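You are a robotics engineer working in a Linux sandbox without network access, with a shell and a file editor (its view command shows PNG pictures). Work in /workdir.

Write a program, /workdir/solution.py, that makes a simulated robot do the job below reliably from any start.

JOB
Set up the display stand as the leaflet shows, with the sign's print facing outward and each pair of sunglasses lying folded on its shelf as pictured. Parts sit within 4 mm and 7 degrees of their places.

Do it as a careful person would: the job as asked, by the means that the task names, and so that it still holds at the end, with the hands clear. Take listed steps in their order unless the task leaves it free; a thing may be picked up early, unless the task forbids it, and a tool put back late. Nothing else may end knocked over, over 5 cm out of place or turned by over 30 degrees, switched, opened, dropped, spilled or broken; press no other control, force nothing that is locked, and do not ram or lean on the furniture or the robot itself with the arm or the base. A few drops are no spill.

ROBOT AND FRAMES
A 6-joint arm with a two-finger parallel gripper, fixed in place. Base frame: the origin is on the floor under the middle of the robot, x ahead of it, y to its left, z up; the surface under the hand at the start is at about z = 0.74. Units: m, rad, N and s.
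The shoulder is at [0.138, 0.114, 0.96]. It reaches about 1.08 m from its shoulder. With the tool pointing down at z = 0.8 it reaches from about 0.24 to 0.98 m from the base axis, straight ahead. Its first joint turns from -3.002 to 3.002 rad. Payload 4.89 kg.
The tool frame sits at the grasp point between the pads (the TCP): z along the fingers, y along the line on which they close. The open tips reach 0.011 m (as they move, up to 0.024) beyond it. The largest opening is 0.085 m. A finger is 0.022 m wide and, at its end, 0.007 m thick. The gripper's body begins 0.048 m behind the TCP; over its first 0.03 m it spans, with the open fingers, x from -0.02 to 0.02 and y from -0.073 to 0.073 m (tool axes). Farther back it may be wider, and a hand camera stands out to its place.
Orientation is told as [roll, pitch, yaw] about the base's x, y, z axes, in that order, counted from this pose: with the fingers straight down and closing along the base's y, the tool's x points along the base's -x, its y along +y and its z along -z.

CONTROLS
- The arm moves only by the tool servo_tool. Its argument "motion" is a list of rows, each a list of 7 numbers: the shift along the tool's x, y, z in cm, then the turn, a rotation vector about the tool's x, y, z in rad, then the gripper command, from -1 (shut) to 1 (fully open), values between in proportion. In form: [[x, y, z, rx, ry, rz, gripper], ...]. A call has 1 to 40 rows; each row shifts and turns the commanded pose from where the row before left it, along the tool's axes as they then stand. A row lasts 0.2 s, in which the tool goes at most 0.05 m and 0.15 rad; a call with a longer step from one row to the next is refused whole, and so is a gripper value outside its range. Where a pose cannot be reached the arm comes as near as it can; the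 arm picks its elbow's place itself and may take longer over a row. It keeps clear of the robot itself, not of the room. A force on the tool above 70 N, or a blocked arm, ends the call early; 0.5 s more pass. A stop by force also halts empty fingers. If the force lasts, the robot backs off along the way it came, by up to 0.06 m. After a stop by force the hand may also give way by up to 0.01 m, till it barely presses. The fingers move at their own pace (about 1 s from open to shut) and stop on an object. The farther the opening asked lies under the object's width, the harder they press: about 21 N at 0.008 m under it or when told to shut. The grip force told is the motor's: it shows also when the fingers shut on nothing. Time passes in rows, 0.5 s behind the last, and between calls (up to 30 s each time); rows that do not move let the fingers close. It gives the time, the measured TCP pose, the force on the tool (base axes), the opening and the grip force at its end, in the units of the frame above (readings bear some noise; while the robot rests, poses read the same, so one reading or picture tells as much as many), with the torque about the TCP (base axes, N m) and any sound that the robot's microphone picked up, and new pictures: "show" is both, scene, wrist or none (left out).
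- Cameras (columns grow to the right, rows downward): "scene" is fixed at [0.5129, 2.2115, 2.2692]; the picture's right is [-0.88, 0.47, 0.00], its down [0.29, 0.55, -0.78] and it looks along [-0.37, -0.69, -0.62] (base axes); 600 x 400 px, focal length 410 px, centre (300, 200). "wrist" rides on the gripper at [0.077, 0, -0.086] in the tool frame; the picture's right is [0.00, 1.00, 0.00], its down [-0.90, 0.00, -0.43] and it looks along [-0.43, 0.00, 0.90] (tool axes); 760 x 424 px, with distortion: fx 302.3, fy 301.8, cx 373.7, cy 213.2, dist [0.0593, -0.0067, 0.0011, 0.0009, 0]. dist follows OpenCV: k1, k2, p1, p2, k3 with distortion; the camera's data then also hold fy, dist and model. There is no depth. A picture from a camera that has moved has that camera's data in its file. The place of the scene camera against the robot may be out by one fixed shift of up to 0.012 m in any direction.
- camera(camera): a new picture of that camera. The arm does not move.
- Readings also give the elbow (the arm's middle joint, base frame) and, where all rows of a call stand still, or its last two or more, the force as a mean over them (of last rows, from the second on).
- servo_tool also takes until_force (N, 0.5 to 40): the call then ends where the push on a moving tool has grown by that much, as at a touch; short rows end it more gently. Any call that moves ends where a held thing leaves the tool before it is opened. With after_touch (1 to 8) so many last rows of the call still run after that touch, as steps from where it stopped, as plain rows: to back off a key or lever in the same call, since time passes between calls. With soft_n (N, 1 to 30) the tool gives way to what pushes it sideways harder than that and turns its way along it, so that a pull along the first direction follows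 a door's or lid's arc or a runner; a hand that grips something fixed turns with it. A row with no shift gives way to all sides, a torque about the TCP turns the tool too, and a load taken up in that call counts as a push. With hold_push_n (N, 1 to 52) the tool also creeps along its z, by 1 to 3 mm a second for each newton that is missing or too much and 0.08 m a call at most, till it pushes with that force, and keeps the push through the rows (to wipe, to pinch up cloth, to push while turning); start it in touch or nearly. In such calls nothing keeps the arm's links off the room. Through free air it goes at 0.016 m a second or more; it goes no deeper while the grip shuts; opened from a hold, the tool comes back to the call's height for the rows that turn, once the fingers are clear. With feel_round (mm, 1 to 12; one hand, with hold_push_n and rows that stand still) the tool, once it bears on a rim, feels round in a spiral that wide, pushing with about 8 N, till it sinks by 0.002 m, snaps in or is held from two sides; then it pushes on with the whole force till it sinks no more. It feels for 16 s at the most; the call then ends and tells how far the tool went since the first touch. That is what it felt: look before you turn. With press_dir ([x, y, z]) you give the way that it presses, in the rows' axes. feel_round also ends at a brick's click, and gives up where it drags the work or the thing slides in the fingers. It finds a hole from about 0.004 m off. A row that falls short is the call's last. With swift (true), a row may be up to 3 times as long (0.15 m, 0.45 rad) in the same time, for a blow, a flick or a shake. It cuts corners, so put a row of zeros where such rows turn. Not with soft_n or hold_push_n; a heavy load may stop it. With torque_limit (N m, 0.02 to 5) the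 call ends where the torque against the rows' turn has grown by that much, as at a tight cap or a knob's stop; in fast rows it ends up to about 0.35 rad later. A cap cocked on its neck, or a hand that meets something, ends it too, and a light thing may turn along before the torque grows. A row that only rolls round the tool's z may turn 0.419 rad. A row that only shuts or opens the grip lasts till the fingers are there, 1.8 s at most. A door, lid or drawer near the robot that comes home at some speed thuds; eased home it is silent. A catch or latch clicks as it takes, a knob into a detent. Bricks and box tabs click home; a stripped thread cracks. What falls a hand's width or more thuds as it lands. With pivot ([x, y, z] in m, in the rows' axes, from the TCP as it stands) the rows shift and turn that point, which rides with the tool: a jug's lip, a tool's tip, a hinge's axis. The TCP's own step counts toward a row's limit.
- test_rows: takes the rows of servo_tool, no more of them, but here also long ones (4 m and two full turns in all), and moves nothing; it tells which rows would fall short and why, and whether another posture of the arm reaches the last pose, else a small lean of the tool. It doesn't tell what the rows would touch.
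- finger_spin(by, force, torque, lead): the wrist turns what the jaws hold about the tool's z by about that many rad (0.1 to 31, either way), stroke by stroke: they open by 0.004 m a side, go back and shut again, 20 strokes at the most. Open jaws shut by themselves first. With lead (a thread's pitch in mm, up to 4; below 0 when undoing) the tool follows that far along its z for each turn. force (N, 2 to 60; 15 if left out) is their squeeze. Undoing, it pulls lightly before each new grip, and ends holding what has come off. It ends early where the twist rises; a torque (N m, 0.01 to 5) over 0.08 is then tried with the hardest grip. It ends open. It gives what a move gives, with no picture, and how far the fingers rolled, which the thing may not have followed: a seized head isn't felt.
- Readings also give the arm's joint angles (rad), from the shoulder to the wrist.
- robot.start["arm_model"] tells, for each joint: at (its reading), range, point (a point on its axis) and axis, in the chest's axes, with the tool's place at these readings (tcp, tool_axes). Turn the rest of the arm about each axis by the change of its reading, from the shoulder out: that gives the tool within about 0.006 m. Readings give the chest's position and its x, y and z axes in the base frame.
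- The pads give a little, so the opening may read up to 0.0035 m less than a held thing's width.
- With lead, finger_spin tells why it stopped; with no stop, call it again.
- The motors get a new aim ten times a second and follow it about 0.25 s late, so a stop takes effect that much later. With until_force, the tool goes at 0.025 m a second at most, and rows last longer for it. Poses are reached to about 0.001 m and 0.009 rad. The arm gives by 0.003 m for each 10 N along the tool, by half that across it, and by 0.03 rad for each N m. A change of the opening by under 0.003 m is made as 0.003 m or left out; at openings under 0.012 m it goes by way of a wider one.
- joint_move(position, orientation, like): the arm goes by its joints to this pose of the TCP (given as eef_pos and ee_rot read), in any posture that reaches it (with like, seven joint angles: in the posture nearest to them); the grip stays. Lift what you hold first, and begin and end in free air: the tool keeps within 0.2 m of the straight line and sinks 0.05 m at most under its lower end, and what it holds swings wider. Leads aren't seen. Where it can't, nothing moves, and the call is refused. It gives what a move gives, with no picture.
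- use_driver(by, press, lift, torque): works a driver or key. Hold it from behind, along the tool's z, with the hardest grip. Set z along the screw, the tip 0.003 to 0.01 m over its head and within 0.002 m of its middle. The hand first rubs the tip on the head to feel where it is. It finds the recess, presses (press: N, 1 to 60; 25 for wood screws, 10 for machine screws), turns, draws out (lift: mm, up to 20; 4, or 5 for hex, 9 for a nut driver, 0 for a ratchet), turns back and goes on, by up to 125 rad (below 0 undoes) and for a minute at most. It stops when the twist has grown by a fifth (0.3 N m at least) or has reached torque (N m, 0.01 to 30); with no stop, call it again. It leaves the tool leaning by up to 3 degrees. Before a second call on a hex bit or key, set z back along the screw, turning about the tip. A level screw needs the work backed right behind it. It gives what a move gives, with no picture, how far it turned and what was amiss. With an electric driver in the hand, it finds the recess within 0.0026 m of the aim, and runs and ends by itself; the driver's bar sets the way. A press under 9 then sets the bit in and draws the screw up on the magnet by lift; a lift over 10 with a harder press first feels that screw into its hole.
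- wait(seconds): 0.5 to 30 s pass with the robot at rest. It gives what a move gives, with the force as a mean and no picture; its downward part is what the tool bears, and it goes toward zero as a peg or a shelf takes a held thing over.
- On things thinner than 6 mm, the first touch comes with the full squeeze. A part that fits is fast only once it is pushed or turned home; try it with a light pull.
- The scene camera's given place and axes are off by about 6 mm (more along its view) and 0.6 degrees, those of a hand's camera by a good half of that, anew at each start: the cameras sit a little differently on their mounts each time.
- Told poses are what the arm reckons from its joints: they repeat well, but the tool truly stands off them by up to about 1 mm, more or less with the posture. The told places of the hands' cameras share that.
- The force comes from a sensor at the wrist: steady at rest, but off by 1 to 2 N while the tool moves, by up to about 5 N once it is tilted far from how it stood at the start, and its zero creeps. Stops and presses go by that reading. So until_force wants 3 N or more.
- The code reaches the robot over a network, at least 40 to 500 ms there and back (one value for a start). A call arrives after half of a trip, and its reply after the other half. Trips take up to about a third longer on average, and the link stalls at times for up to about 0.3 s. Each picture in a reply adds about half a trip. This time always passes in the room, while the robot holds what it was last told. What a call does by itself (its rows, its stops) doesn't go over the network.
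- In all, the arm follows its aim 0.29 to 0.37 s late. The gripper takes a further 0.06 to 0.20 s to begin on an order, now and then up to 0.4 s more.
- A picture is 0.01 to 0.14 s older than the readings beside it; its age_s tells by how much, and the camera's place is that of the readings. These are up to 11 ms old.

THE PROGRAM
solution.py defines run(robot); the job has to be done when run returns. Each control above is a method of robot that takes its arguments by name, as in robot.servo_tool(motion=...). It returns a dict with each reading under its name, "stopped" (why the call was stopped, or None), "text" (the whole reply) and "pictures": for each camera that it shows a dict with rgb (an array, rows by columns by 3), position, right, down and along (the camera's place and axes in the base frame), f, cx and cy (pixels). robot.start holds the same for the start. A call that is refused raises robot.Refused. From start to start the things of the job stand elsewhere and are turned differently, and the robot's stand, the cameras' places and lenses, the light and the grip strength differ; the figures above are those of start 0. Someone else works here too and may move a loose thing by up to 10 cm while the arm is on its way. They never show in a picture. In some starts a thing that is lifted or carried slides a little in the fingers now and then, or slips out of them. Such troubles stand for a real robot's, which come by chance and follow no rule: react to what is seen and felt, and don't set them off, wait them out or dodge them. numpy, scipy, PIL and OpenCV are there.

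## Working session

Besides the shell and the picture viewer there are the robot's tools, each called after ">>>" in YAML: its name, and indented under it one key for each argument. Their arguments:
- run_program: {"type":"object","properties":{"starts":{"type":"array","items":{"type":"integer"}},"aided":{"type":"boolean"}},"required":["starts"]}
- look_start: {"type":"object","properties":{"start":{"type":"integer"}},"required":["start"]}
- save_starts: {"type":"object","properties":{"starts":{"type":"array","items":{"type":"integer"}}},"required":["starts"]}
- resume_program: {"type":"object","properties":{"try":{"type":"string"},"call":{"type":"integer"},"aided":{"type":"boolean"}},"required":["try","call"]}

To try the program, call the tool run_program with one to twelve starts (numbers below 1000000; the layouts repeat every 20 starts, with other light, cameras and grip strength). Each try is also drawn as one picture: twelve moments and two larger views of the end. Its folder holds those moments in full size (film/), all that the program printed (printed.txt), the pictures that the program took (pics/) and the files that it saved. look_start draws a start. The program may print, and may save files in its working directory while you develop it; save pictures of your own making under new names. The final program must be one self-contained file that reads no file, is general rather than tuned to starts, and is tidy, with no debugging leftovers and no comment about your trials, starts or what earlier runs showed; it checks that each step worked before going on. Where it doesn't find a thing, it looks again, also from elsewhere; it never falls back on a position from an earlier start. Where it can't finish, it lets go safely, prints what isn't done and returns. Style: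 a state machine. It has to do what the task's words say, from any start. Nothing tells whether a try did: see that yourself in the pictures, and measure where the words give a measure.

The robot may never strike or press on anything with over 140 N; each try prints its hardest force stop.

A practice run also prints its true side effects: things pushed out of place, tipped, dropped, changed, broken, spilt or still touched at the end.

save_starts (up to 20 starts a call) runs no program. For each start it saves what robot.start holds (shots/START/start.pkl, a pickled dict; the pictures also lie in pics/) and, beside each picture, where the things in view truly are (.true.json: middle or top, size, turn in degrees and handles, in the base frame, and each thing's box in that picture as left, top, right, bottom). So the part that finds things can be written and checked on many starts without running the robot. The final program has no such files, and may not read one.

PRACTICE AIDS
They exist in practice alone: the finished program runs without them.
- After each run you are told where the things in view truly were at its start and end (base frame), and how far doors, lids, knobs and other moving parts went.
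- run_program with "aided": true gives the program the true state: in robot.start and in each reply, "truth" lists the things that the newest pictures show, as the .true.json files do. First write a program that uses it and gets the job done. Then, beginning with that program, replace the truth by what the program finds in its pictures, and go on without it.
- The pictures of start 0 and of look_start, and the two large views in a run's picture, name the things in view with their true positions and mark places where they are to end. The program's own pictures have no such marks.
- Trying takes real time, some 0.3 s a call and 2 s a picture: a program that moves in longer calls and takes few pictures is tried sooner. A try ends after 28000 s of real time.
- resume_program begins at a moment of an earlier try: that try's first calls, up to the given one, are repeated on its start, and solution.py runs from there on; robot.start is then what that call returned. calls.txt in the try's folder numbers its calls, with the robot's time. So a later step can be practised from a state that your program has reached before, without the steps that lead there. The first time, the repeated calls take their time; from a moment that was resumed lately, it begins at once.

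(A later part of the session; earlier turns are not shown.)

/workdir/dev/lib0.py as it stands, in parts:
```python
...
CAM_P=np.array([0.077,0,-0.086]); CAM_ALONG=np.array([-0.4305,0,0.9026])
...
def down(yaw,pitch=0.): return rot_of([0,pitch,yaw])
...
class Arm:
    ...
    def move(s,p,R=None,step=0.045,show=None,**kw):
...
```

>>> resume_program:
  try: "007_start1"
  call: 174

```text
start 1: the program ran to its end; ended at 444 s after 77 calls; force stops 0; side effects: none; picture: runs/008_start1/film.png
truly, at the start (base frame, m): walnut display base middle [0.521, -0.223, 0.754], turned 126.0 degrees; short brass post middle [0.734, 0.069, 0.77], turned -134.0 degrees; white display shelf middle [0.647, -0.02, 0.756], turned -134.0 degrees; yellow sunglasses middle [0.363, -0.536, 0.763], turned -145.0 degrees; medium brass post middle [0.794, 0.011, 0.787], turned -134.0 degrees; white display shelf middle [0.707, -0.078, 0.756], turned -134.0 degrees; teal sunglasses middle [0.317, -0.469, 0.765], turned -145.0 degrees; tall brass post middle [0.853, -0.046, 0.805], turned -134.0 degrees; white display shelf middle [0.766, -0.136, 0.756], turned -134.0 degrees; pink sunglasses middle [0.268, -0.4, 0.763], turned -145.0 degrees; black name sign middle [0.216, -0.538, 0.776], turned 125.0 degrees; post tray middle [0.727, -0.057, 0.751], turned -134.0 degrees; display leaflet middle [0.693, -0.513, 0.873], turned -137.0 degrees
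truly, at the end (base frame, m): walnut display base middle [0.52, -0.223, 0.754], turned 126.0 degrees; white display shelf middle [0.593, -0.239, 0.794], turned 126.0 degrees; yellow sunglasses middle [0.599, -0.234, 0.82], turned 126.0 degrees; white display shelf middle [0.485, -0.18, 0.829], turned -53.0 degrees; teal sunglasses middle [0.489, -0.176, 0.858], turned 126.0 degrees; tall brass post middle [0.506, -0.302, 0.808], turned -144.0 degrees; white display shelf middle [0.506, -0.302, 0.864], turned 126.0 degrees; pink sunglasses middle [0.509, -0.299, 0.89], turned 126.0 degrees; black name sign middle [0.532, -0.133, 0.779], turned -54.0 degrees; teal sunglasses outer arm middle [0.478, -0.174, 0.841], turned to -0.0 degrees (shut 0.0, open 86.0); teal sunglasses inner arm middle [0.486, -0.187, 0.845], turned to -0.0 degrees (shut 0.0, open 86.0); pink sunglasses outer arm middle [0.499, -0.302, 0.875], turned to 0.6 degrees (shut 0.0, open 86.0); pink sunglasses inner arm middle [0.503, -0.308, 0.879], turned to -0.0 degrees (shut 0.0, open 86.0); yellow sunglasses outer arm middle [0.589, -0.237, 0.805], turned to 0.7 degrees (shut 0.0, open 86.0); yellow sunglasses inner arm middle [0.593, -0.242, 0.809], turned to -0.0 degrees (shut 0.0, open 86.0); post tray middle [0.727, -0.057, 0.751], turned -134.0 degrees
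truly, parts that move: brown sample box right lid wing turns from 90 (shut) to 0 (open) degrees: 0 at the start, 0 to 0 on the way, 0 at the end; brown sample box back wall turns from 90 (shut) to 0 (open) degrees: -0 at the start, -0 to -0 on the way, -0 at the end; brown sample box lid turns from 90 (shut) to 0 (open) degrees: 0 at the start, 0 to 0 on the way, 0 at the end; brown sample box right side turns from 90 (shut) to 0 (open) degrees: 0 at the start, 0 to 0 on the way, 0 at the end; yellow sunglasses inner arm turns from 0 (shut) to 86 (open) degrees: -0 at the start, -0 to 1.5 on the way, -0 at the end; yellow sunglasses outer arm turns from 0 (shut) to 86 (open) degrees: 0.7 at the start, 0.5 to 4.9 on the way, 0.7 at the end; teal sunglasses inner arm turns from 0 (shut) to 86 (open) degrees: -0 at the start, -0 to 0.9 on the way, -0 at the end; pink sunglasses inner arm turns from 0 (shut) to 86 (open) degrees: -0 at the start, -0 to -0 on the way, -0 at the end
at [0.3625, -0.535, 0.7768] [-0.7, -0.8, 0.4] [0.11, -0.11, -0.01] 0.0602 0.0 []
grip [0.3626, -0.535, 0.7779] [-0.5, -0.7, 2.8] [0.12, -0.19, 0.0] 0.0195 32.6 []
up [0.3626, -0.535, 0.971] [-0.4, -0.6, -0.6] [0.08, -0.07, -0.01] 0.0189 32.7 []
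over [0.5968, -0.2356, 0.839] [-0.7, -0.3, 1.5] [0.1, -0.13, 0.01] 0.0182 32.6 []
STOP stopped in row 4: the force on the tool changed by as much as was asked; the commanded pose now lies on the row's line, as far along as the tool got
down [0.5966, -0.2359, 0.8376] [-0.6, -0.6, 1.9] [0.04, -0.05, 0.0] 0.0182 32.2 []
dz 0.004692747377429751
open [0.597, -0.2352, 0.837] [-0.7, -0.3, 0.4] [0.03, -0.1, 0.01] 0.0576 0.1 []
at [0.3167, -0.4682, 0.7765] [-0.5, -0.6, 0.2] [0.08, -0.08, 0.0] 0.0605 0.1 []
grip [0.3166, -0.4684, 0.7775] [-0.9, -0.7, 2.6] [0.14, -0.17, -0.02] 0.0208 33.3 []
up [0.3168, -0.4681, 0.9703] [-0.6, -0.5, -0.9] [0.07, -0.1, -0.01] 0.0208 33.1 []
over [0.4875, -0.1762, 0.8736] [-0.6, -0.6, 0.0] [0.07, -0.1, 0.0] 0.0208 32.9 []
STOP stopped in row 5: the force on the tool changed by as much as was asked; the commanded pose now lies on the row's line, as far along as the tool got
down [0.4876, -0.1761, 0.8703] [-0.6, -0.7, 1.5] [0.11, -0.08, -0.01] 0.0208 32.8 []
dz 0.0023927473774296715
open [0.4876, -0.1761, 0.8706] [-0.5, -0.6, 0.2] [0.08, -0.1, 0.0] 0.0589 0.0 []
at [0.2971, -0.3786, 0.7734] [-0.7, -0.8, 0.3] [0.11, -0.11, 0.0] 0.0605 0.1 []
grip [0.2971, -0.3786, 0.7736] [-0.5, -0.8, 0.3] [0.1, -0.07, -0.01] 0.0413 32.1 []
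up [0.297, -0.3786, 0.9693] [-0.8, -0.7, -0.8] [0.1, -0.14, -0.01] 0.0413 32.2 []
over [0.53, -0.328, 0.9072] [-0.7, -0.5, -0.1] [0.07, -0.12, 0.0] 0.0413 32.6 []
STOP stopped in row 7: the force on the tool changed by as much as was asked; the commanded pose now lies on the row's line, as far along as the tool got
down [0.53, -0.328, 0.8998] [-0.4, -0.8, 0.5] [0.09, -0.09, -0.01] 0.0413 31.7 []
dz -0.001519075645369794
open [0.53, -0.328, 0.8999] [-0.5, -0.7, 0.2] [0.1, -0.08, -0.01] 0.0576 0.0 []
```

```bash
cd /workdir
python3 -c "
import cv2,pickle,numpy as np
o=pickle.load(open('runs/008_start1/out.pkl','rb'))
print([r['tag'] for r in o])
g=[r['pictures']['wrist']['rgb'][:,130:630,::-1].copy() for r in o]
cv2.imwrite('dev/a.png',np.vstack([np.hstack([g[2],g[14],g[15]]),np.hstack([g[17],g[18],g[19]])]))
"
```

```text
['pre yellow', 'at yellow', 'grip yellow', 'over yellow', 'down yellow', 'done yellow', 'pre teal', 'at teal', 'grip teal', 'over teal', 'down teal', 'done teal', 'pre pink', 'at pink', 'grip pink', 'over pink', 'down pink', 'done pink', 'end', 'end']
```

View /workdir/dev/a.png

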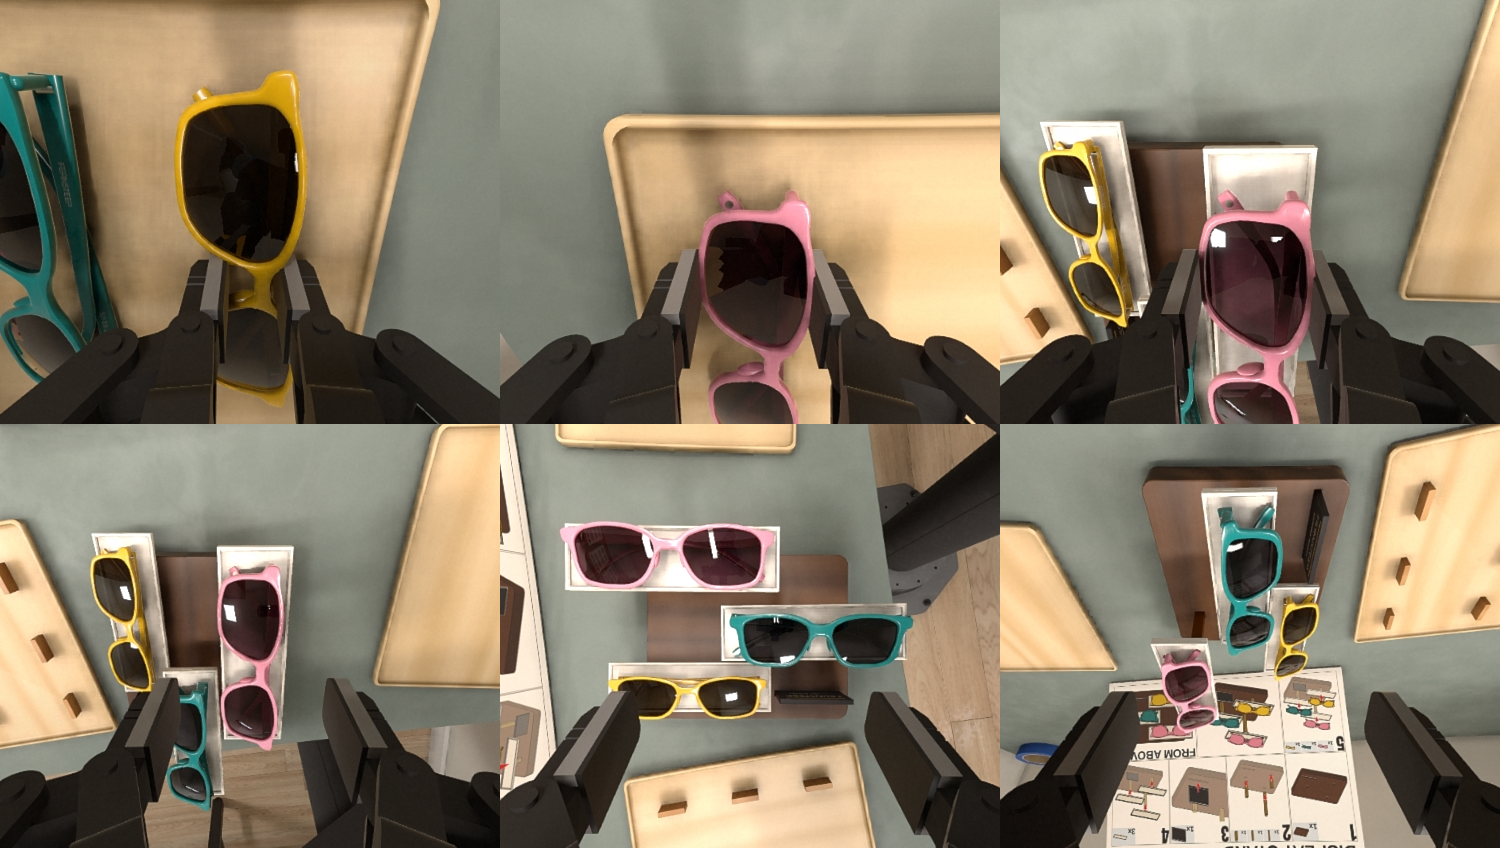

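```bash
cd /workdir
cat > dev/p6.py <<'E'
def run(robot):
    a=Arm(robot); out=[]; T={}
    def note(r):
        for t in r.get('truth',[]):
            k=t['name']
            if 'shelf' in k:
                near=[n for n in T if 'shelf' in n and np.linalg.norm(np.array(T[n]['centre'])-t['centre'])<.03]
                k=near[0] if near else k+str(len(T))
            T[k]=t
    def snap(tag):
        a.last=robot.servo_tool(motion=[[0,0,0,0,0,0,a.g]],show='wrist'); out.append(dict(a.last,tag=tag)); note(a.last)
    def look(t,d,yw,tl,tag):
        R=down(yw,np.radians(25.5)-tl)
        cam=np.array(t)-R@CAM_ALONG*d
        a.move(cam-R@CAM_P,R);snap(tag)
    note(robot.start); out.append(dict(robot.start,tag='start'))
    B=np.array(T['walnut display base']['centre'])+[0,0,.014]; az=np.arctan2(B[1],B[0])
    a.move([*a.p[:2],1.1])
    for d in(-40,-20,0,20,40):
        y=az+np.radians(d); look([.67*np.cos(y),.67*np.sin(y),.74],.476,y,np.radians(15),'survey')
    for d,tl,ds in((0,0,.30),(90,25,.25),(0,30,.22),(-90,25,.25),(-160,10,.25)):
        look(B,ds,az+np.radians(d),np.radians(tl),'calib')
    def near(y,p,n):
        s=2*np.pi/n; m=np.arctan2(p[1],p[0]); return y+np.round((m-y)/s)*s
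    for k in sorted(T,key=lambda k:-np.arctan2(T[k]['centre'][1],T[k]['centre'][0])):
        t=T[k]
        if 'size' not in t or not any(w in k for w in('brass','shelf','sunglasses','sign')): continue
        p=np.array([*t['centre'][:2],t['foot_top_z'][1]+.08]); y=near(np.radians(t['yaw']),p,4 if 'brass' in k else 2)
        a.move([*a.p[:2],.96]); a.move([*p[:2],.96],down(y)); a.move(p); snap(k)
    pickle.dump((out,T),open('out.pkl','wb'))
E
cat dev/lib0.py dev/p6.py > solution.py
```

```text
(no output)
```

>>> run_program:
  starts: [8,15,12,4,103,122,139,153]
  aided: true

```text
start 8: the program ran to its end; ended at 106 s after 61 calls; force stops 0; side effects: none; picture: runs/009_start8/film.png
truly, at the start (base frame, m): walnut display base middle [0.425, -0.319, 0.754], turned 52.0 degrees; white display shelf middle [0.58, -0.095, 0.756], turned -140.0 degrees; yellow sunglasses middle [0.298, -0.594, 0.763], turned -134.0 degrees; medium brass post middle [0.729, -0.077, 0.787], turned -140.0 degrees; white display shelf middle [0.595, -0.175, 0.756], turned -134.0 degrees; teal sunglasses middle [0.24, -0.537, 0.765], turned -134.0 degrees; tall brass post middle [0.783, -0.14, 0.805], turned -140.0 degrees; white display shelf middle [0.688, -0.221, 0.756], turned -140.0 degrees; pink sunglasses middle [0.18, -0.478, 0.763], turned -134.0 degrees; black name sign middle [0.154, -0.624, 0.776], turned 136.0 degrees; pink sunglasses inner arm middle [0.189, -0.483, 0.752], turned to -0.0 degrees (shut 0.0, open 86.0); teal sunglasses inner arm middle [0.252, -0.538, 0.752], turned to -0.0 degrees (shut 0.0, open 86.0); teal sunglasses outer arm middle [0.241, -0.549, 0.748], turned to -0.0 degrees (shut 0.0, open 86.0); sample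 tray middle [0.219, -0.558, 0.749], turned -134.0 degrees; yellow sunglasses inner arm middle [0.308, -0.599, 0.752], turned to -0.0 degrees (shut 0.0, open 86.0); yellow sunglasses outer arm middle [0.303, -0.603, 0.748], turned to 0.7 degrees (shut 0.0, open 86.0)
truly, at the end (base frame, m): walnut display base middle [0.425, -0.319, 0.754], turned 52.0 degrees; white display shelf middle [0.58, -0.095, 0.756], turned -140.0 degrees; yellow sunglasses middle [0.298, -0.594, 0.763], turned -134.0 degrees; medium brass post middle [0.729, -0.077, 0.787], turned -140.0 degrees; white display shelf middle [0.595, -0.175, 0.756], turned -134.0 degrees; teal sunglasses middle [0.24, -0.537, 0.765], turned -134.0 degrees; tall brass post middle [0.783, -0.14, 0.805], turned -140.0 degrees; white display shelf middle [0.688, -0.221, 0.756], turned -140.0 degrees; pink sunglasses middle [0.18, -0.478, 0.763], turned -134.0 degrees; black name sign middle [0.154, -0.624, 0.776], turned 136.0 degrees; sample tray middle [0.219, -0.558, 0.749], turned -134.0 degrees; teal sunglasses outer arm middle [0.241, -0.549, 0.748], turned to -0.0 degrees (shut 0.0, open 86.0); teal sunglasses inner arm middle [0.252, -0.538, 0.752], turned to -0.0 degrees (shut 0.0, open 86.0); pink sunglasses inner arm middle [0.189, -0.483, 0.752], turned to -0.0 degrees (shut 0.0, open 86.0); yellow sunglasses inner arm middle [0.308, -0.599, 0.752], turned to -0.0 degrees (shut 0.0, open 86.0); goods tray middle [0.328, -0.632, 0.535], turned -135.0 degrees
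truly, parts that move: pink sunglasses inner arm turns from 0 (shut) to 86 (open) degrees: -0 at the start, -0 to -0 on the way, -0 at the end; teal sunglasses inner arm turns from 0 (shut) to 86 (open) degrees: -0 at the start, -0 to -0 on the way, -0 at the end; teal sunglasses outer arm turns from 0 (shut) to 86 (open) degrees: -0 at the start, -0 to -0 on the way, -0 at the end; yellow sunglasses inner arm turns from 0 (shut) to 86 (open) degrees: -0 at the start, -0 to -0 on the way, -0 at the end; yellow sunglasses outer arm turns from 0 (shut) to 86 (open) degrees: 0.7 at the start, 0.7 to 0.7 on the way, 0.7 at the end; pink sunglasses outer arm turns from 0 (shut) to 86 (open) degrees: 0.7 at the start, 0.7 to 0.7 on the way, 0.7 at the end; brown sample box right lid wing turns from 90 (shut) to 0 (open) degrees: 0 at the start, 0 to 0 on the way, 0 at the end; brown sample box lid turns from 90 (shut) to 0 (open) degrees: 0 at the start, 0 to 0 on the way, 0 at the end

start 15: the program ran to its end; ended at 106 s after 61 calls; force stops 0; side effects: none; picture: runs/009_start15/film.png
truly, at the start (base frame, m): walnut display base middle [0.383, -0.364, 0.754], turned -47.0 degrees; short brass post middle [0.615, -0.05, 0.77], turned -133.0 degrees; white display shelf middle [0.53, -0.142, 0.756], turned -133.0 degrees; yellow sunglasses middle [0.283, -0.611, 0.763], turned -133.0 degrees; medium brass post middle [0.676, -0.106, 0.787], turned -133.0 degrees; white display shelf middle [0.591, -0.198, 0.756], turned -133.0 degrees; teal sunglasses middle [0.224, -0.554, 0.765], turned -134.0 degrees; tall brass post middle [0.737, -0.163, 0.805], turned -133.0 degrees; white display shelf middle [0.652, -0.254, 0.756], turned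 -133.0 degrees; post tray middle [0.612, -0.176, 0.751], turned -133.0 degrees
truly, at the end (base frame, m): walnut display base middle [0.383, -0.364, 0.754], turned -47.0 degrees; white display shelf middle [0.53, -0.142, 0.756], turned -133.0 degrees; yellow sunglasses middle [0.283, -0.611, 0.763], turned -133.0 degrees; medium brass post middle [0.676, -0.106, 0.787], turned -133.0 degrees; white display shelf middle [0.591, -0.198, 0.756], turned -133.0 degrees; teal sunglasses middle [0.224, -0.554, 0.765], turned -134.0 degrees; tall brass post middle [0.737, -0.163, 0.805], turned -133.0 degrees; white display shelf middle [0.652, -0.254, 0.756], turned -133.0 degrees; pink sunglasses middle [0.163, -0.497, 0.763], turned -133.0 degrees; black name sign middle [0.14, -0.642, 0.776], turned 136.0 degrees; sample tray middle [0.203, -0.576, 0.749], turned -134.0 degrees; teal sunglasses outer arm middle [0.225, -0.567, 0.748], turned to -0.0 degrees (shut 0.0, open 86.0); teal sunglasses inner arm middle [0.236, -0.556, 0.752], turned to -0.0 degrees (shut 0.0, open 86.0); pink sunglasses inner arm middle [0.173, -0.501, 0.752], turned to -0.0 degrees (shut 0.0, open 86.0); yellow sunglasses outer arm middle [0.288, -0.62, 0.748], turned to 0.7 degrees (shut 0.0, open 86.0); yellow sunglasses inner arm middle [0.293, -0.616, 0.752], turned to -0.0 degrees (shut 0.0, open 86.0)
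truly, parts that move: pink sunglasses inner arm turns from 0 (shut) to 86 (open) degrees: -0 at the start, -0 to -0 on the way, -0 at the end; teal sunglasses outer arm turns from 0 (shut) to 86 (open) degrees: -0 at the start, -0 to -0 on the way, -0 at the end; teal sunglasses inner arm turns from 0 (shut) to 86 (open) degrees: -0 at the start, -0 to -0 on the way, -0 at the end; yellow sunglasses outer arm turns from 0 (shut) to 86 (open) degrees: 0.7 at the start, 0.7 to 0.7 on the way, 0.7 at the end; pink sunglasses outer arm turns from 0 (shut) to 86 (open) degrees: 0.7 at the start, 0.7 to 0.7 on the way, 0.7 at the end; brown sample box right lid wing turns from 90 (shut) to 0 (open) degrees: 0 at the start, 0 to 0 on the way, 0 at the end; brown sample box right back ear turns from 90 (shut) to 0 (open) degrees: 0 at the start, 0 to 0 on the way, 0 at the end; brown sample box lid turns from 90 (shut) to 0 (open) degrees: 0 at the start, 0 to 0 on the way, 0 at the end

start 12: the program ran to its end; ended at 104 s after 61 calls; force stops 0; side effects: none; picture: runs/009_start12/film.png
truly, at the start (base frame, m): walnut display base middle [0.521, -0.24, 0.754], turned -31.0 degrees; white display shelf middle [0.605, 0.003, 0.756], turned -135.0 degrees; yellow sunglasses middle [0.344, -0.484, 0.763], turned -140.0 degrees; medium brass post middle [0.752, 0.033, 0.787], turned -135.0 degrees; white display shelf middle [0.664, -0.056, 0.756], turned -135.0 degrees; teal sunglasses middle [0.293, -0.42, 0.765], turned -141.0 degrees; tall brass post middle [0.811, -0.026, 0.805], turned -135.0 degrees; white display shelf middle [0.723, -0.115, 0.756], turned -135.0 degrees; pink sunglasses middle [0.239, -0.356, 0.763], turned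 -140.0 degrees; black name sign middle [0.198, -0.497, 0.776], turned 129.0 degrees; pink sunglasses inner arm middle [0.249, -0.361, 0.752], turned to -0.0 degrees (shut 0.0, open 86.0); sample tray middle [0.269, -0.439, 0.749], turned -141.0 degrees; teal sunglasses outer arm middle [0.293, -0.433, 0.748], turned to -0.0 degrees (shut 0.0, open 86.0); teal sunglasses inner arm middle [0.305, -0.423, 0.752], turned to -0.0 degrees (shut 0.0, open 86.0); yellow sunglasses inner arm middle [0.354, -0.49, 0.752], turned to -0.0 degrees (shut 0.0, open 86.0); yellow sunglasses outer arm middle [0.348, -0.494, 0.748], turned to 0.7 degrees (shut 0.0, open 86.0)
truly, at the end (base frame, m): walnut display base middle [0.521, -0.24, 0.754], turned -31.0 degrees; white display shelf middle [0.605, 0.003, 0.756], turned -135.0 degrees; yellow sunglasses middle [0.344, -0.484, 0.763], turned -140.0 degrees; medium brass post middle [0.752, 0.033, 0.787], turned -135.0 degrees; white display shelf middle [0.664, -0.056, 0.756], turned -135.0 degrees; teal sunglasses middle [0.293, -0.42, 0.765], turned -141.0 degrees; tall brass post middle [0.811, -0.026, 0.805], turned -135.0 degrees; white display shelf middle [0.723, -0.115, 0.756], turned -135.0 degrees; pink sunglasses middle [0.239, -0.356, 0.763], turned -140.0 degrees; black name sign middle [0.198, -0.497, 0.776], turned 129.0 degrees; sample tray middle [0.269, -0.439, 0.749], turned -141.0 degrees; teal sunglasses outer arm middle [0.293, -0.433, 0.748], turned to -0.0 degrees (shut 0.0, open 86.0); teal sunglasses inner arm middle [0.305, -0.423, 0.752], turned to -0.0 degrees (shut 0.0, open 86.0); pink sunglasses inner arm middle [0.249, -0.361, 0.752], turned to -0.0 degrees (shut 0.0, open 86.0); yellow sunglasses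 outer arm middle [0.348, -0.494, 0.748], turned to 0.7 degrees (shut 0.0, open 86.0); yellow sunglasses inner arm middle [0.354, -0.49, 0.752], turned to -0.0 degrees (shut 0.0, open 86.0)
truly, parts that move: pink sunglasses inner arm turns from 0 (shut) to 86 (open) degrees: -0 at the start, -0 to -0 on the way, -0 at the end; teal sunglasses outer arm turns from 0 (shut) to 86 (open) degrees: -0 at the start, -0 to -0 on the way, -0 at the end; teal sunglasses inner arm turns from 0 (shut) to 86 (open) degrees: -0 at the start, -0 to -0 on the way, -0 at the end; yellow sunglasses inner arm turns from 0 (shut) to 86 (open) degrees: -0 at the start, -0 to -0 on the way, -0 at the end; yellow sunglasses outer arm turns from 0 (shut) to 86 (open) degrees: 0.7 at the start, 0.7 to 0.7 on the way, 0.7 at the end; pink sunglasses outer arm turns from 0 (shut) to 86 (open) degrees: 0.7 at the start, 0.7 to 0.7 on the way, 0.7 at the end

start 4: the program ran to its end; ended at 106 s after 61 calls; force stops 0; side effects: none; picture: runs/009_start4/film.png
truly, at the start (base frame, m): walnut display base middle [0.496, -0.254, 0.754], turned 121.0 degrees; short brass post middle [0.694, 0.091, 0.77], turned -135.0 degrees; white display shelf middle [0.574, -0.024, 0.756], turned 53.0 degrees; yellow sunglasses middle [0.339, -0.478, 0.763], turned -144.0 degrees; medium brass post middle [0.752, 0.033, 0.787], turned -135.0 degrees; white display shelf middle [0.664, -0.056, 0.756], turned -135.0 degrees; teal sunglasses middle [0.292, -0.412, 0.765], turned -144.0 degrees; tall brass post middle [0.811, -0.026, 0.805], turned -135.0 degrees; white display shelf middle [0.723, -0.115, 0.756], turned -135.0 degrees; pink sunglasses middle [0.242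, -0.344, 0.763], turned -144.0 degrees; black name sign middle [0.193, -0.483, 0.776], turned 126.0 degrees; post tray middle [0.685, -0.035, 0.751], turned -135.0 degrees; display leaflet middle [0.719, -0.447, 0.873], turned -136.0 degrees
truly, at the end (base frame, m): walnut display base middle [0.496, -0.254, 0.754], turned 121.0 degrees; white display shelf middle [0.574, -0.024, 0.756], turned 53.0 degrees; yellow sunglasses middle [0.339, -0.478, 0.763], turned -144.0 degrees; medium brass post middle [0.752, 0.033, 0.787], turned -135.0 degrees; white display shelf middle [0.664, -0.056, 0.756], turned -135.0 degrees; teal sunglasses middle [0.292, -0.412, 0.765], turned -144.0 degrees; tall brass post middle [0.811, -0.026, 0.805], turned -135.0 degrees; white display shelf middle [0.723, -0.115, 0.756], turned -135.0 degrees; pink sunglasses middle [0.242, -0.344, 0.763], turned -144.0 degrees; black name sign middle [0.193, -0.483, 0.776], turned 126.0 degrees; sample tray middle [0.267, -0.429, 0.749], turned -144.0 degrees; teal sunglasses outer arm middle [0.291, -0.424, 0.748], turned to -0.0 degrees (shut 0.0, open 86.0); teal sunglasses inner arm middle [0.304, -0.415, 0.752], turned to -0.0 degrees (shut 0.0, open 86.0); pink sunglasses inner arm middle [0.251, -0.35, 0.752], turned to -0.0 degrees (shut 0.0, open 86.0); yellow sunglasses outer arm middle [0.343, -0.488, 0.748], turned to 0.7 degrees (shut 0.0, open 86.0); yellow sunglasses inner arm middle [0.348, -0.485, 0.752], turned to -0.0 degrees (shut 0.0, open 86.0)
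truly, parts that move: yellow sunglasses outer arm turns from 0 (shut) to 86 (open) degrees: 0.7 at the start, 0.7 to 0.7 on the way, 0.7 at the end; yellow sunglasses inner arm turns from 0 (shut) to 86 (open) degrees: -0 at the start, -0 to -0 on the way, -0 at the end; teal sunglasses outer arm turns from 0 (shut) to 86 (open) degrees: -0 at the start, -0 to -0 on the way, -0 at the end; teal sunglasses inner arm turns from 0 (shut) to 86 (open) degrees: -0 at the start, -0 to -0 on the way, -0 at the end; pink sunglasses inner arm turns from 0 (shut) to 86 (open) degrees: -0 at the start, -0 to -0 on the way, -0 at the end; pink sunglasses outer arm turns from 0 (shut) to 86 (open) degrees: 0.7 at the start, 0.7 to 0.7 on the way, 0.7 at the end

start 103: the program ran to its end; ended at 110 s after 61 calls; force stops 0; side effects: none; picture: runs/009_start103/film.png
truly, at the start (base frame, m): walnut display base middle [0.447, 0.128, 0.754], turned -119.0 degrees; short brass post middle [0.389, 0.532, 0.77], turned -96.0 degrees; white display shelf middle [0.375, 0.407, 0.756], turned -96.0 degrees; yellow sunglasses middle [0.534, -0.155, 0.763], turned -98.0 degrees; medium brass post middle [0.472, 0.523, 0.787], turned -96.0 degrees; white display shelf middle [0.458, 0.398, 0.756], turned -96.0 degrees; teal sunglasses middle [0.453, -0.143, 0.765], turned -98.0 degrees; tall brass post middle [0.554, 0.513, 0.805], turned -96.0 degrees; white display shelf middle [0.54, 0.389, 0.756], turned -96.0 degrees; pink sunglasses middle [0.37, -0.131, 0.763], turned -98.0 degrees; black name sign middle [0.435, -0.264, 0.776], turned 172.0 degrees; post tray middle [0.461, 0.428, 0.751], turned -96.0 degrees; display leaflet middle [0.749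, 0.071, 0.873], turned -97.0 degrees
truly, at the end (base frame, m): walnut display base middle [0.447, 0.128, 0.754], turned -119.0 degrees; white display shelf middle [0.375, 0.407, 0.756], turned -96.0 degrees; yellow sunglasses middle [0.534, -0.155, 0.763], turned -98.0 degrees; medium brass post middle [0.472, 0.523, 0.787], turned -96.0 degrees; white display shelf middle [0.458, 0.398, 0.756], turned -96.0 degrees; teal sunglasses middle [0.453, -0.143, 0.765], turned -98.0 degrees; tall brass post middle [0.554, 0.513, 0.805], turned -96.0 degrees; white display shelf middle [0.54, 0.389, 0.756], turned -96.0 degrees; pink sunglasses middle [0.37, -0.131, 0.763], turned -98.0 degrees; black name sign middle [0.435, -0.264, 0.776], turned 172.0 degrees; sample tray middle [0.448, -0.172, 0.749], turned -98.0 degrees; teal sunglasses outer arm middle [0.461, -0.152, 0.748], turned to -0.0 degrees (shut 0.0, open 86.0); teal sunglasses inner arm middle [0.464, -0.137, 0.752], turned to -0.0 degrees (shut 0.0, open 86.0); pink sunglasses inner arm middle [0.38, -0.129, 0.752], turned to -0.0 degrees (shut 0.0, open 86.0); yellow sunglasses outer arm middle [0.543, -0.159, 0.748], turned to 0.7 degrees (shut 0.0, open 86.0); yellow sunglasses inner arm middle [0.544, -0.153, 0.752], turned to -0.0 degrees (shut 0.0, open 86.0)
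truly, parts that move: yellow sunglasses inner arm turns from 0 (shut) to 86 (open) degrees: -0 at the start, -0 to -0 on the way, -0 at the end; yellow sunglasses outer arm turns from 0 (shut) to 86 (open) degrees: 0.7 at the start, 0.7 to 0.7 on the way, 0.7 at the end; teal sunglasses inner arm turns from 0 (shut) to 86 (open) degrees: -0 at the start, -0 to -0 on the way, -0 at the end; teal sunglasses outer arm turns from 0 (shut) to 86 (open) degrees: -0 at the start, -0 to -0 on the way, -0 at the end; pink sunglasses inner arm turns from 0 (shut) to 86 (open) degrees: -0 at the start, -0 to -0 on the way, -0 at the end; pink sunglasses outer arm turns from 0 (shut) to 86 (open) degrees: 0.7 at the start, 0.7 to 0.7 on the way, 0.7 at the end

start 122: the program ran to its end; ended at 101 s after 61 calls; force stops 0; side effects: none; picture: runs/009_start122/film.png
truly, at the start (base frame, m): walnut display base middle [0.503, -0.185, 0.754], turned 14.0 degrees; white display shelf middle [0.631, 0.042, 0.756], turned -157.0 degrees; yellow sunglasses middle [0.376, -0.458, 0.763], turned -134.0 degrees; medium brass post middle [0.788, 0.068, 0.787], turned -135.0 degrees; white display shelf middle [0.699, -0.021, 0.756], turned -135.0 degrees; teal sunglasses middle [0.318, -0.4, 0.765], turned -134.0 degrees; tall brass post middle [0.846, 0.009, 0.805], turned -135.0 degrees; white display shelf middle [0.758, -0.079, 0.756], turned -135.0 degrees; pink sunglasses middle [0.258, -0.342, 0.763], turned -134.0 degrees; black name sign middle [0.233, -0.487, 0.776], turned 136.0 degrees; post tray middle [0.721, 0.001, 0.751], turned -135.0 degrees
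truly, at the end (base frame, m): walnut display base middle [0.503, -0.185, 0.754], turned 14.0 degrees; white display shelf middle [0.631, 0.042, 0.756], turned -157.0 degrees; yellow sunglasses middle [0.376, -0.458, 0.763], turned -134.0 degrees; medium brass post middle [0.788, 0.068, 0.787], turned -135.0 degrees; white display shelf middle [0.699, -0.021, 0.756], turned -135.0 degrees; teal sunglasses middle [0.318, -0.4, 0.765], turned -134.0 degrees; tall brass post middle [0.846, 0.009, 0.805], turned -135.0 degrees; white display shelf middle [0.758, -0.079, 0.756], turned -135.0 degrees; pink sunglasses middle [0.258, -0.342, 0.763], turned -134.0 degrees; black name sign middle [0.233, -0.487, 0.776], turned 136.0 degrees; sample tray middle [0.297, -0.421, 0.749], turned -134.0 degrees; teal sunglasses outer arm middle [0.319, -0.412, 0.748], turned to -0.0 degrees (shut 0.0, open 86.0); teal sunglasses inner arm middle [0.33, -0.402, 0.752], turned to -0.0 degrees (shut 0.0, open 86.0); pink sunglasses inner arm middle [0.267, -0.346, 0.752], turned to -0.0 degrees (shut 0.0, open 86.0); yellow sunglasses outer arm middle [0.381, -0.466, 0.748], turned to 0.7 degrees (shut 0.0, open 86.0); yellow sunglasses inner arm middle [0.386, -0.462, 0.752], turned to -0.0 degrees (shut 0.0, open 86.0)
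truly, parts that move: yellow sunglasses inner arm turns from 0 (shut) to 86 (open) degrees: -0 at the start, -0 to -0 on the way, -0 at the end; yellow sunglasses outer arm turns from 0 (shut) to 86 (open) degrees: 0.7 at the start, 0.7 to 0.7 on the way, 0.7 at the end; teal sunglasses outer arm turns from 0 (shut) to 86 (open) degrees: -0 at the start, -0 to -0 on the way, -0 at the end; teal sunglasses inner arm turns from 0 (shut) to 86 (open) degrees: -0 at the start, -0 to -0 on the way, -0 at the end; pink sunglasses inner arm turns from 0 (shut) to 86 (open) degrees: -0 at the start, -0 to -0 on the way, -0 at the end; pink sunglasses outer arm turns from 0 (shut) to 86 (open) degrees: 0.7 at the start, 0.7 to 0.7 on the way, 0.7 at the end

start 139: the program ran to its end; ended at 87 s after 61 calls; force stops 0; side effects: none; picture: runs/009_start139/film.png
truly, at the start (base frame, m): walnut display base middle [0.512, -0.241, 0.754], turned 128.0 degrees; short brass post middle [0.765, 0.089, 0.77], turned -138.0 degrees; white display shelf middle [0.672, 0.006, 0.756], turned -138.0 degrees; yellow sunglasses middle [0.404, -0.484, 0.763], turned -141.0 degrees; white display shelf middle [0.711, -0.081, 0.756], turned 32.0 degrees; teal sunglasses middle [0.353, -0.419, 0.765], turned -142.0 degrees; tall brass post middle [0.876, -0.034, 0.805], turned -138.0 degrees; white display shelf middle [0.783, -0.117, 0.756], turned -138.0 degrees; pink sunglasses middle [0.301, -0.354, 0.763], turned -141.0 degrees; black name sign middle [0.258, -0.495, 0.776], turned 128.0 degrees; post tray middle [0.75, -0.036, 0.751], turned -138.0 degrees; display leaflet middle [0.821, -0.398, 0.873], turned -144.0 degrees
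truly, at the end (base frame, m): walnut display base middle [0.512, -0.241, 0.754], turned 128.0 degrees; white display shelf middle [0.672, 0.006, 0.756], turned -138.0 degrees; yellow sunglasses middle [0.404, -0.484, 0.763], turned -141.0 degrees; white display shelf middle [0.711, -0.081, 0.756], turned 32.0 degrees; teal sunglasses middle [0.353, -0.419, 0.765], turned -142.0 degrees; tall brass post middle [0.876, -0.034, 0.805], turned -138.0 degrees; white display shelf middle [0.783, -0.117, 0.756], turned -138.0 degrees; pink sunglasses middle [0.301, -0.354, 0.763], turned -141.0 degrees; black name sign middle [0.258, -0.495, 0.776], turned 128.0 degrees; sample tray middle [0.33, -0.438, 0.749], turned -142.0 degrees; teal sunglasses outer arm middle [0.353, -0.432, 0.748], turned to -0.0 degrees (shut 0.0, open 86.0); teal sunglasses inner arm middle [0.366, -0.422, 0.752], turned to -0.0 degrees (shut 0.0, open 86.0); pink sunglasses inner arm middle [0.31, -0.359, 0.752], turned to -0.0 degrees (shut 0.0, open 86.0); yellow sunglasses outer arm middle [0.408, -0.493, 0.748], turned to 0.7 degrees (shut 0.0, open 86.0); yellow sunglasses inner arm middle [0.413, -0.49, 0.752], turned to -0.0 degrees (shut 0.0, open 86.0)
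truly, parts that move: teal sunglasses inner arm turns from 0 (shut) to 86 (open) degrees: -0 at the start, -0 to -0 on the way, -0 at the end; yellow sunglasses inner arm turns from 0 (shut) to 86 (open) degrees: -0 at the start, -0 to -0 on the way, -0 at the end; pink sunglasses inner arm turns from 0 (shut) to 86 (open) degrees: -0 at the start, -0 to -0 on the way, -0 at the end; pink sunglasses outer arm turns from 0 (shut) to 86 (open) degrees: 0.7 at the start, 0.7 to 0.7 on the way, 0.7 at the end; teal sunglasses outer arm turns from 0 (shut) to 86 (open) degrees: -0 at the start, -0 to -0 on the way, -0 at the end; yellow sunglasses outer arm turns from 0 (shut) to 86 (open) degrees: 0.7 at the start, 0.7 to 0.7 on the way, 0.7 at the end

start 153: the program ran to its end; ended at 110 s after 61 calls; force stops 0; side effects: none; picture: runs/009_start153/film.png
truly, at the start (base frame, m): walnut display base middle [0.485, -0.348, 0.754], turned 138.0 degrees; white display shelf middle [0.605, -0.068, 0.756], turned -135.0 degrees; yellow sunglasses middle [0.347, -0.558, 0.763], turned -132.0 degrees; medium brass post middle [0.752, -0.038, 0.787], turned -135.0 degrees; white display shelf middle [0.634, -0.14, 0.756], turned 43.0 degrees; teal sunglasses middle [0.287, -0.502, 0.765], turned -133.0 degrees; tall brass post middle [0.811, -0.097, 0.805], turned -135.0 degrees; white display shelf middle [0.723, -0.185, 0.756], turned -135.0 degrees; pink sunglasses middle [0.226, -0.445, 0.763], turned -132.0 degrees; black name sign middle [0.204, -0.591, 0.776], turned 137.0 degrees; pink sunglasses inner arm middle [0.235, -0.45, 0.752], turned to -0.0 degrees (shut 0.0, open 86.0); sample tray middle [0.267, -0.524, 0.749], turned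 -133.0 degrees; teal sunglasses outer arm middle [0.289, -0.514, 0.748], turned to -0.0 degrees (shut 0.0, open 86.0); teal sunglasses inner arm middle [0.3, -0.503, 0.752], turned to -0.0 degrees (shut 0.0, open 86.0); yellow sunglasses inner arm middle [0.357, -0.562, 0.752], turned to -0.0 degrees (shut 0.0, open 86.0)
truly, at the end (base frame, m): walnut display base middle [0.485, -0.348, 0.754], turned 138.0 degrees; white display shelf middle [0.605, -0.068, 0.756], turned -135.0 degrees; yellow sunglasses middle [0.347, -0.558, 0.763], turned -132.0 degrees; medium brass post middle [0.752, -0.038, 0.787], turned -135.0 degrees; white display shelf middle [0.634, -0.14, 0.756], turned 43.0 degrees; teal sunglasses middle [0.287, -0.502, 0.765], turned -133.0 degrees; tall brass post middle [0.811, -0.097, 0.805], turned -135.0 degrees; white display shelf middle [0.723, -0.185, 0.756], turned -135.0 degrees; pink sunglasses middle [0.226, -0.445, 0.763], turned -132.0 degrees; black name sign middle [0.204, -0.591, 0.776], turned 137.0 degrees; sample tray middle [0.267, -0.524, 0.749], turned -133.0 degrees; teal sunglasses outer arm middle [0.289, -0.514, 0.748], turned to -0.0 degrees (shut 0.0, open 86.0); teal sunglasses inner arm middle [0.3, -0.503, 0.752], turned to -0.0 degrees (shut 0.0, open 86.0); pink sunglasses inner arm middle [0.235, -0.45, 0.752], turned to -0.0 degrees (shut 0.0, open 86.0); yellow sunglasses outer arm middle [0.352, -0.567, 0.748], turned to 0.7 degrees (shut 0.0, open 86.0); yellow sunglasses inner arm middle [0.357, -0.562, 0.752], turned to -0.0 degrees (shut 0.0, open 86.0)
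truly, parts that move: pink sunglasses inner arm turns from 0 (shut) to 86 (open) degrees: -0 at the start, -0 to -0 on the way, -0 at the end; teal sunglasses outer arm turns from 0 (shut) to 86 (open) degrees: -0 at the start, -0 to -0 on the way, -0 at the end; teal sunglasses inner arm turns from 0 (shut) to 86 (open) degrees: -0 at the start, -0 to -0 on the way, -0 at the end; yellow sunglasses inner arm turns from 0 (shut) to 86 (open) degrees: -0 at the start, -0 to -0 on the way, -0 at the end; pink sunglasses outer arm turns from 0 (shut) to 86 (open) degrees: 0.7 at the start, 0.7 to 0.7 on the way, 0.7 at the end; yellow sunglasses outer arm turns from 0 (shut) to 86 (open) degrees: 0.7 at the start, 0.7 to 0.7 on the way, 0.7 at the end; brown sample box right lid wing turns from 90 (shut) to 0 (open) degrees: 0 at the start, 0 to 0 on the way, 0 at the end; brown sample box right side turns from 90 (shut) to 0 (open) degrees: 0 at the start, 0 to 0 on the way, 0 at the end
```

```bash
cd /workdir
python3 -c "
import cv2,pickle,numpy as np
rows=[]
for s in (8,15,12,4):
    o,T=pickle.load(open(f'runs/009_start{s}/out.pkl','rb'))
    rows.append(np.hstack([o[i]['pictures']['wrist']['rgb'][...,::-1] for i in (2,4)]))
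cv2.imwrite('dev/a.png',np.vstack(rows))
"; grep -l "out of reach\|STOP" runs/009*/printed.txt
```

```text
(no output)
```

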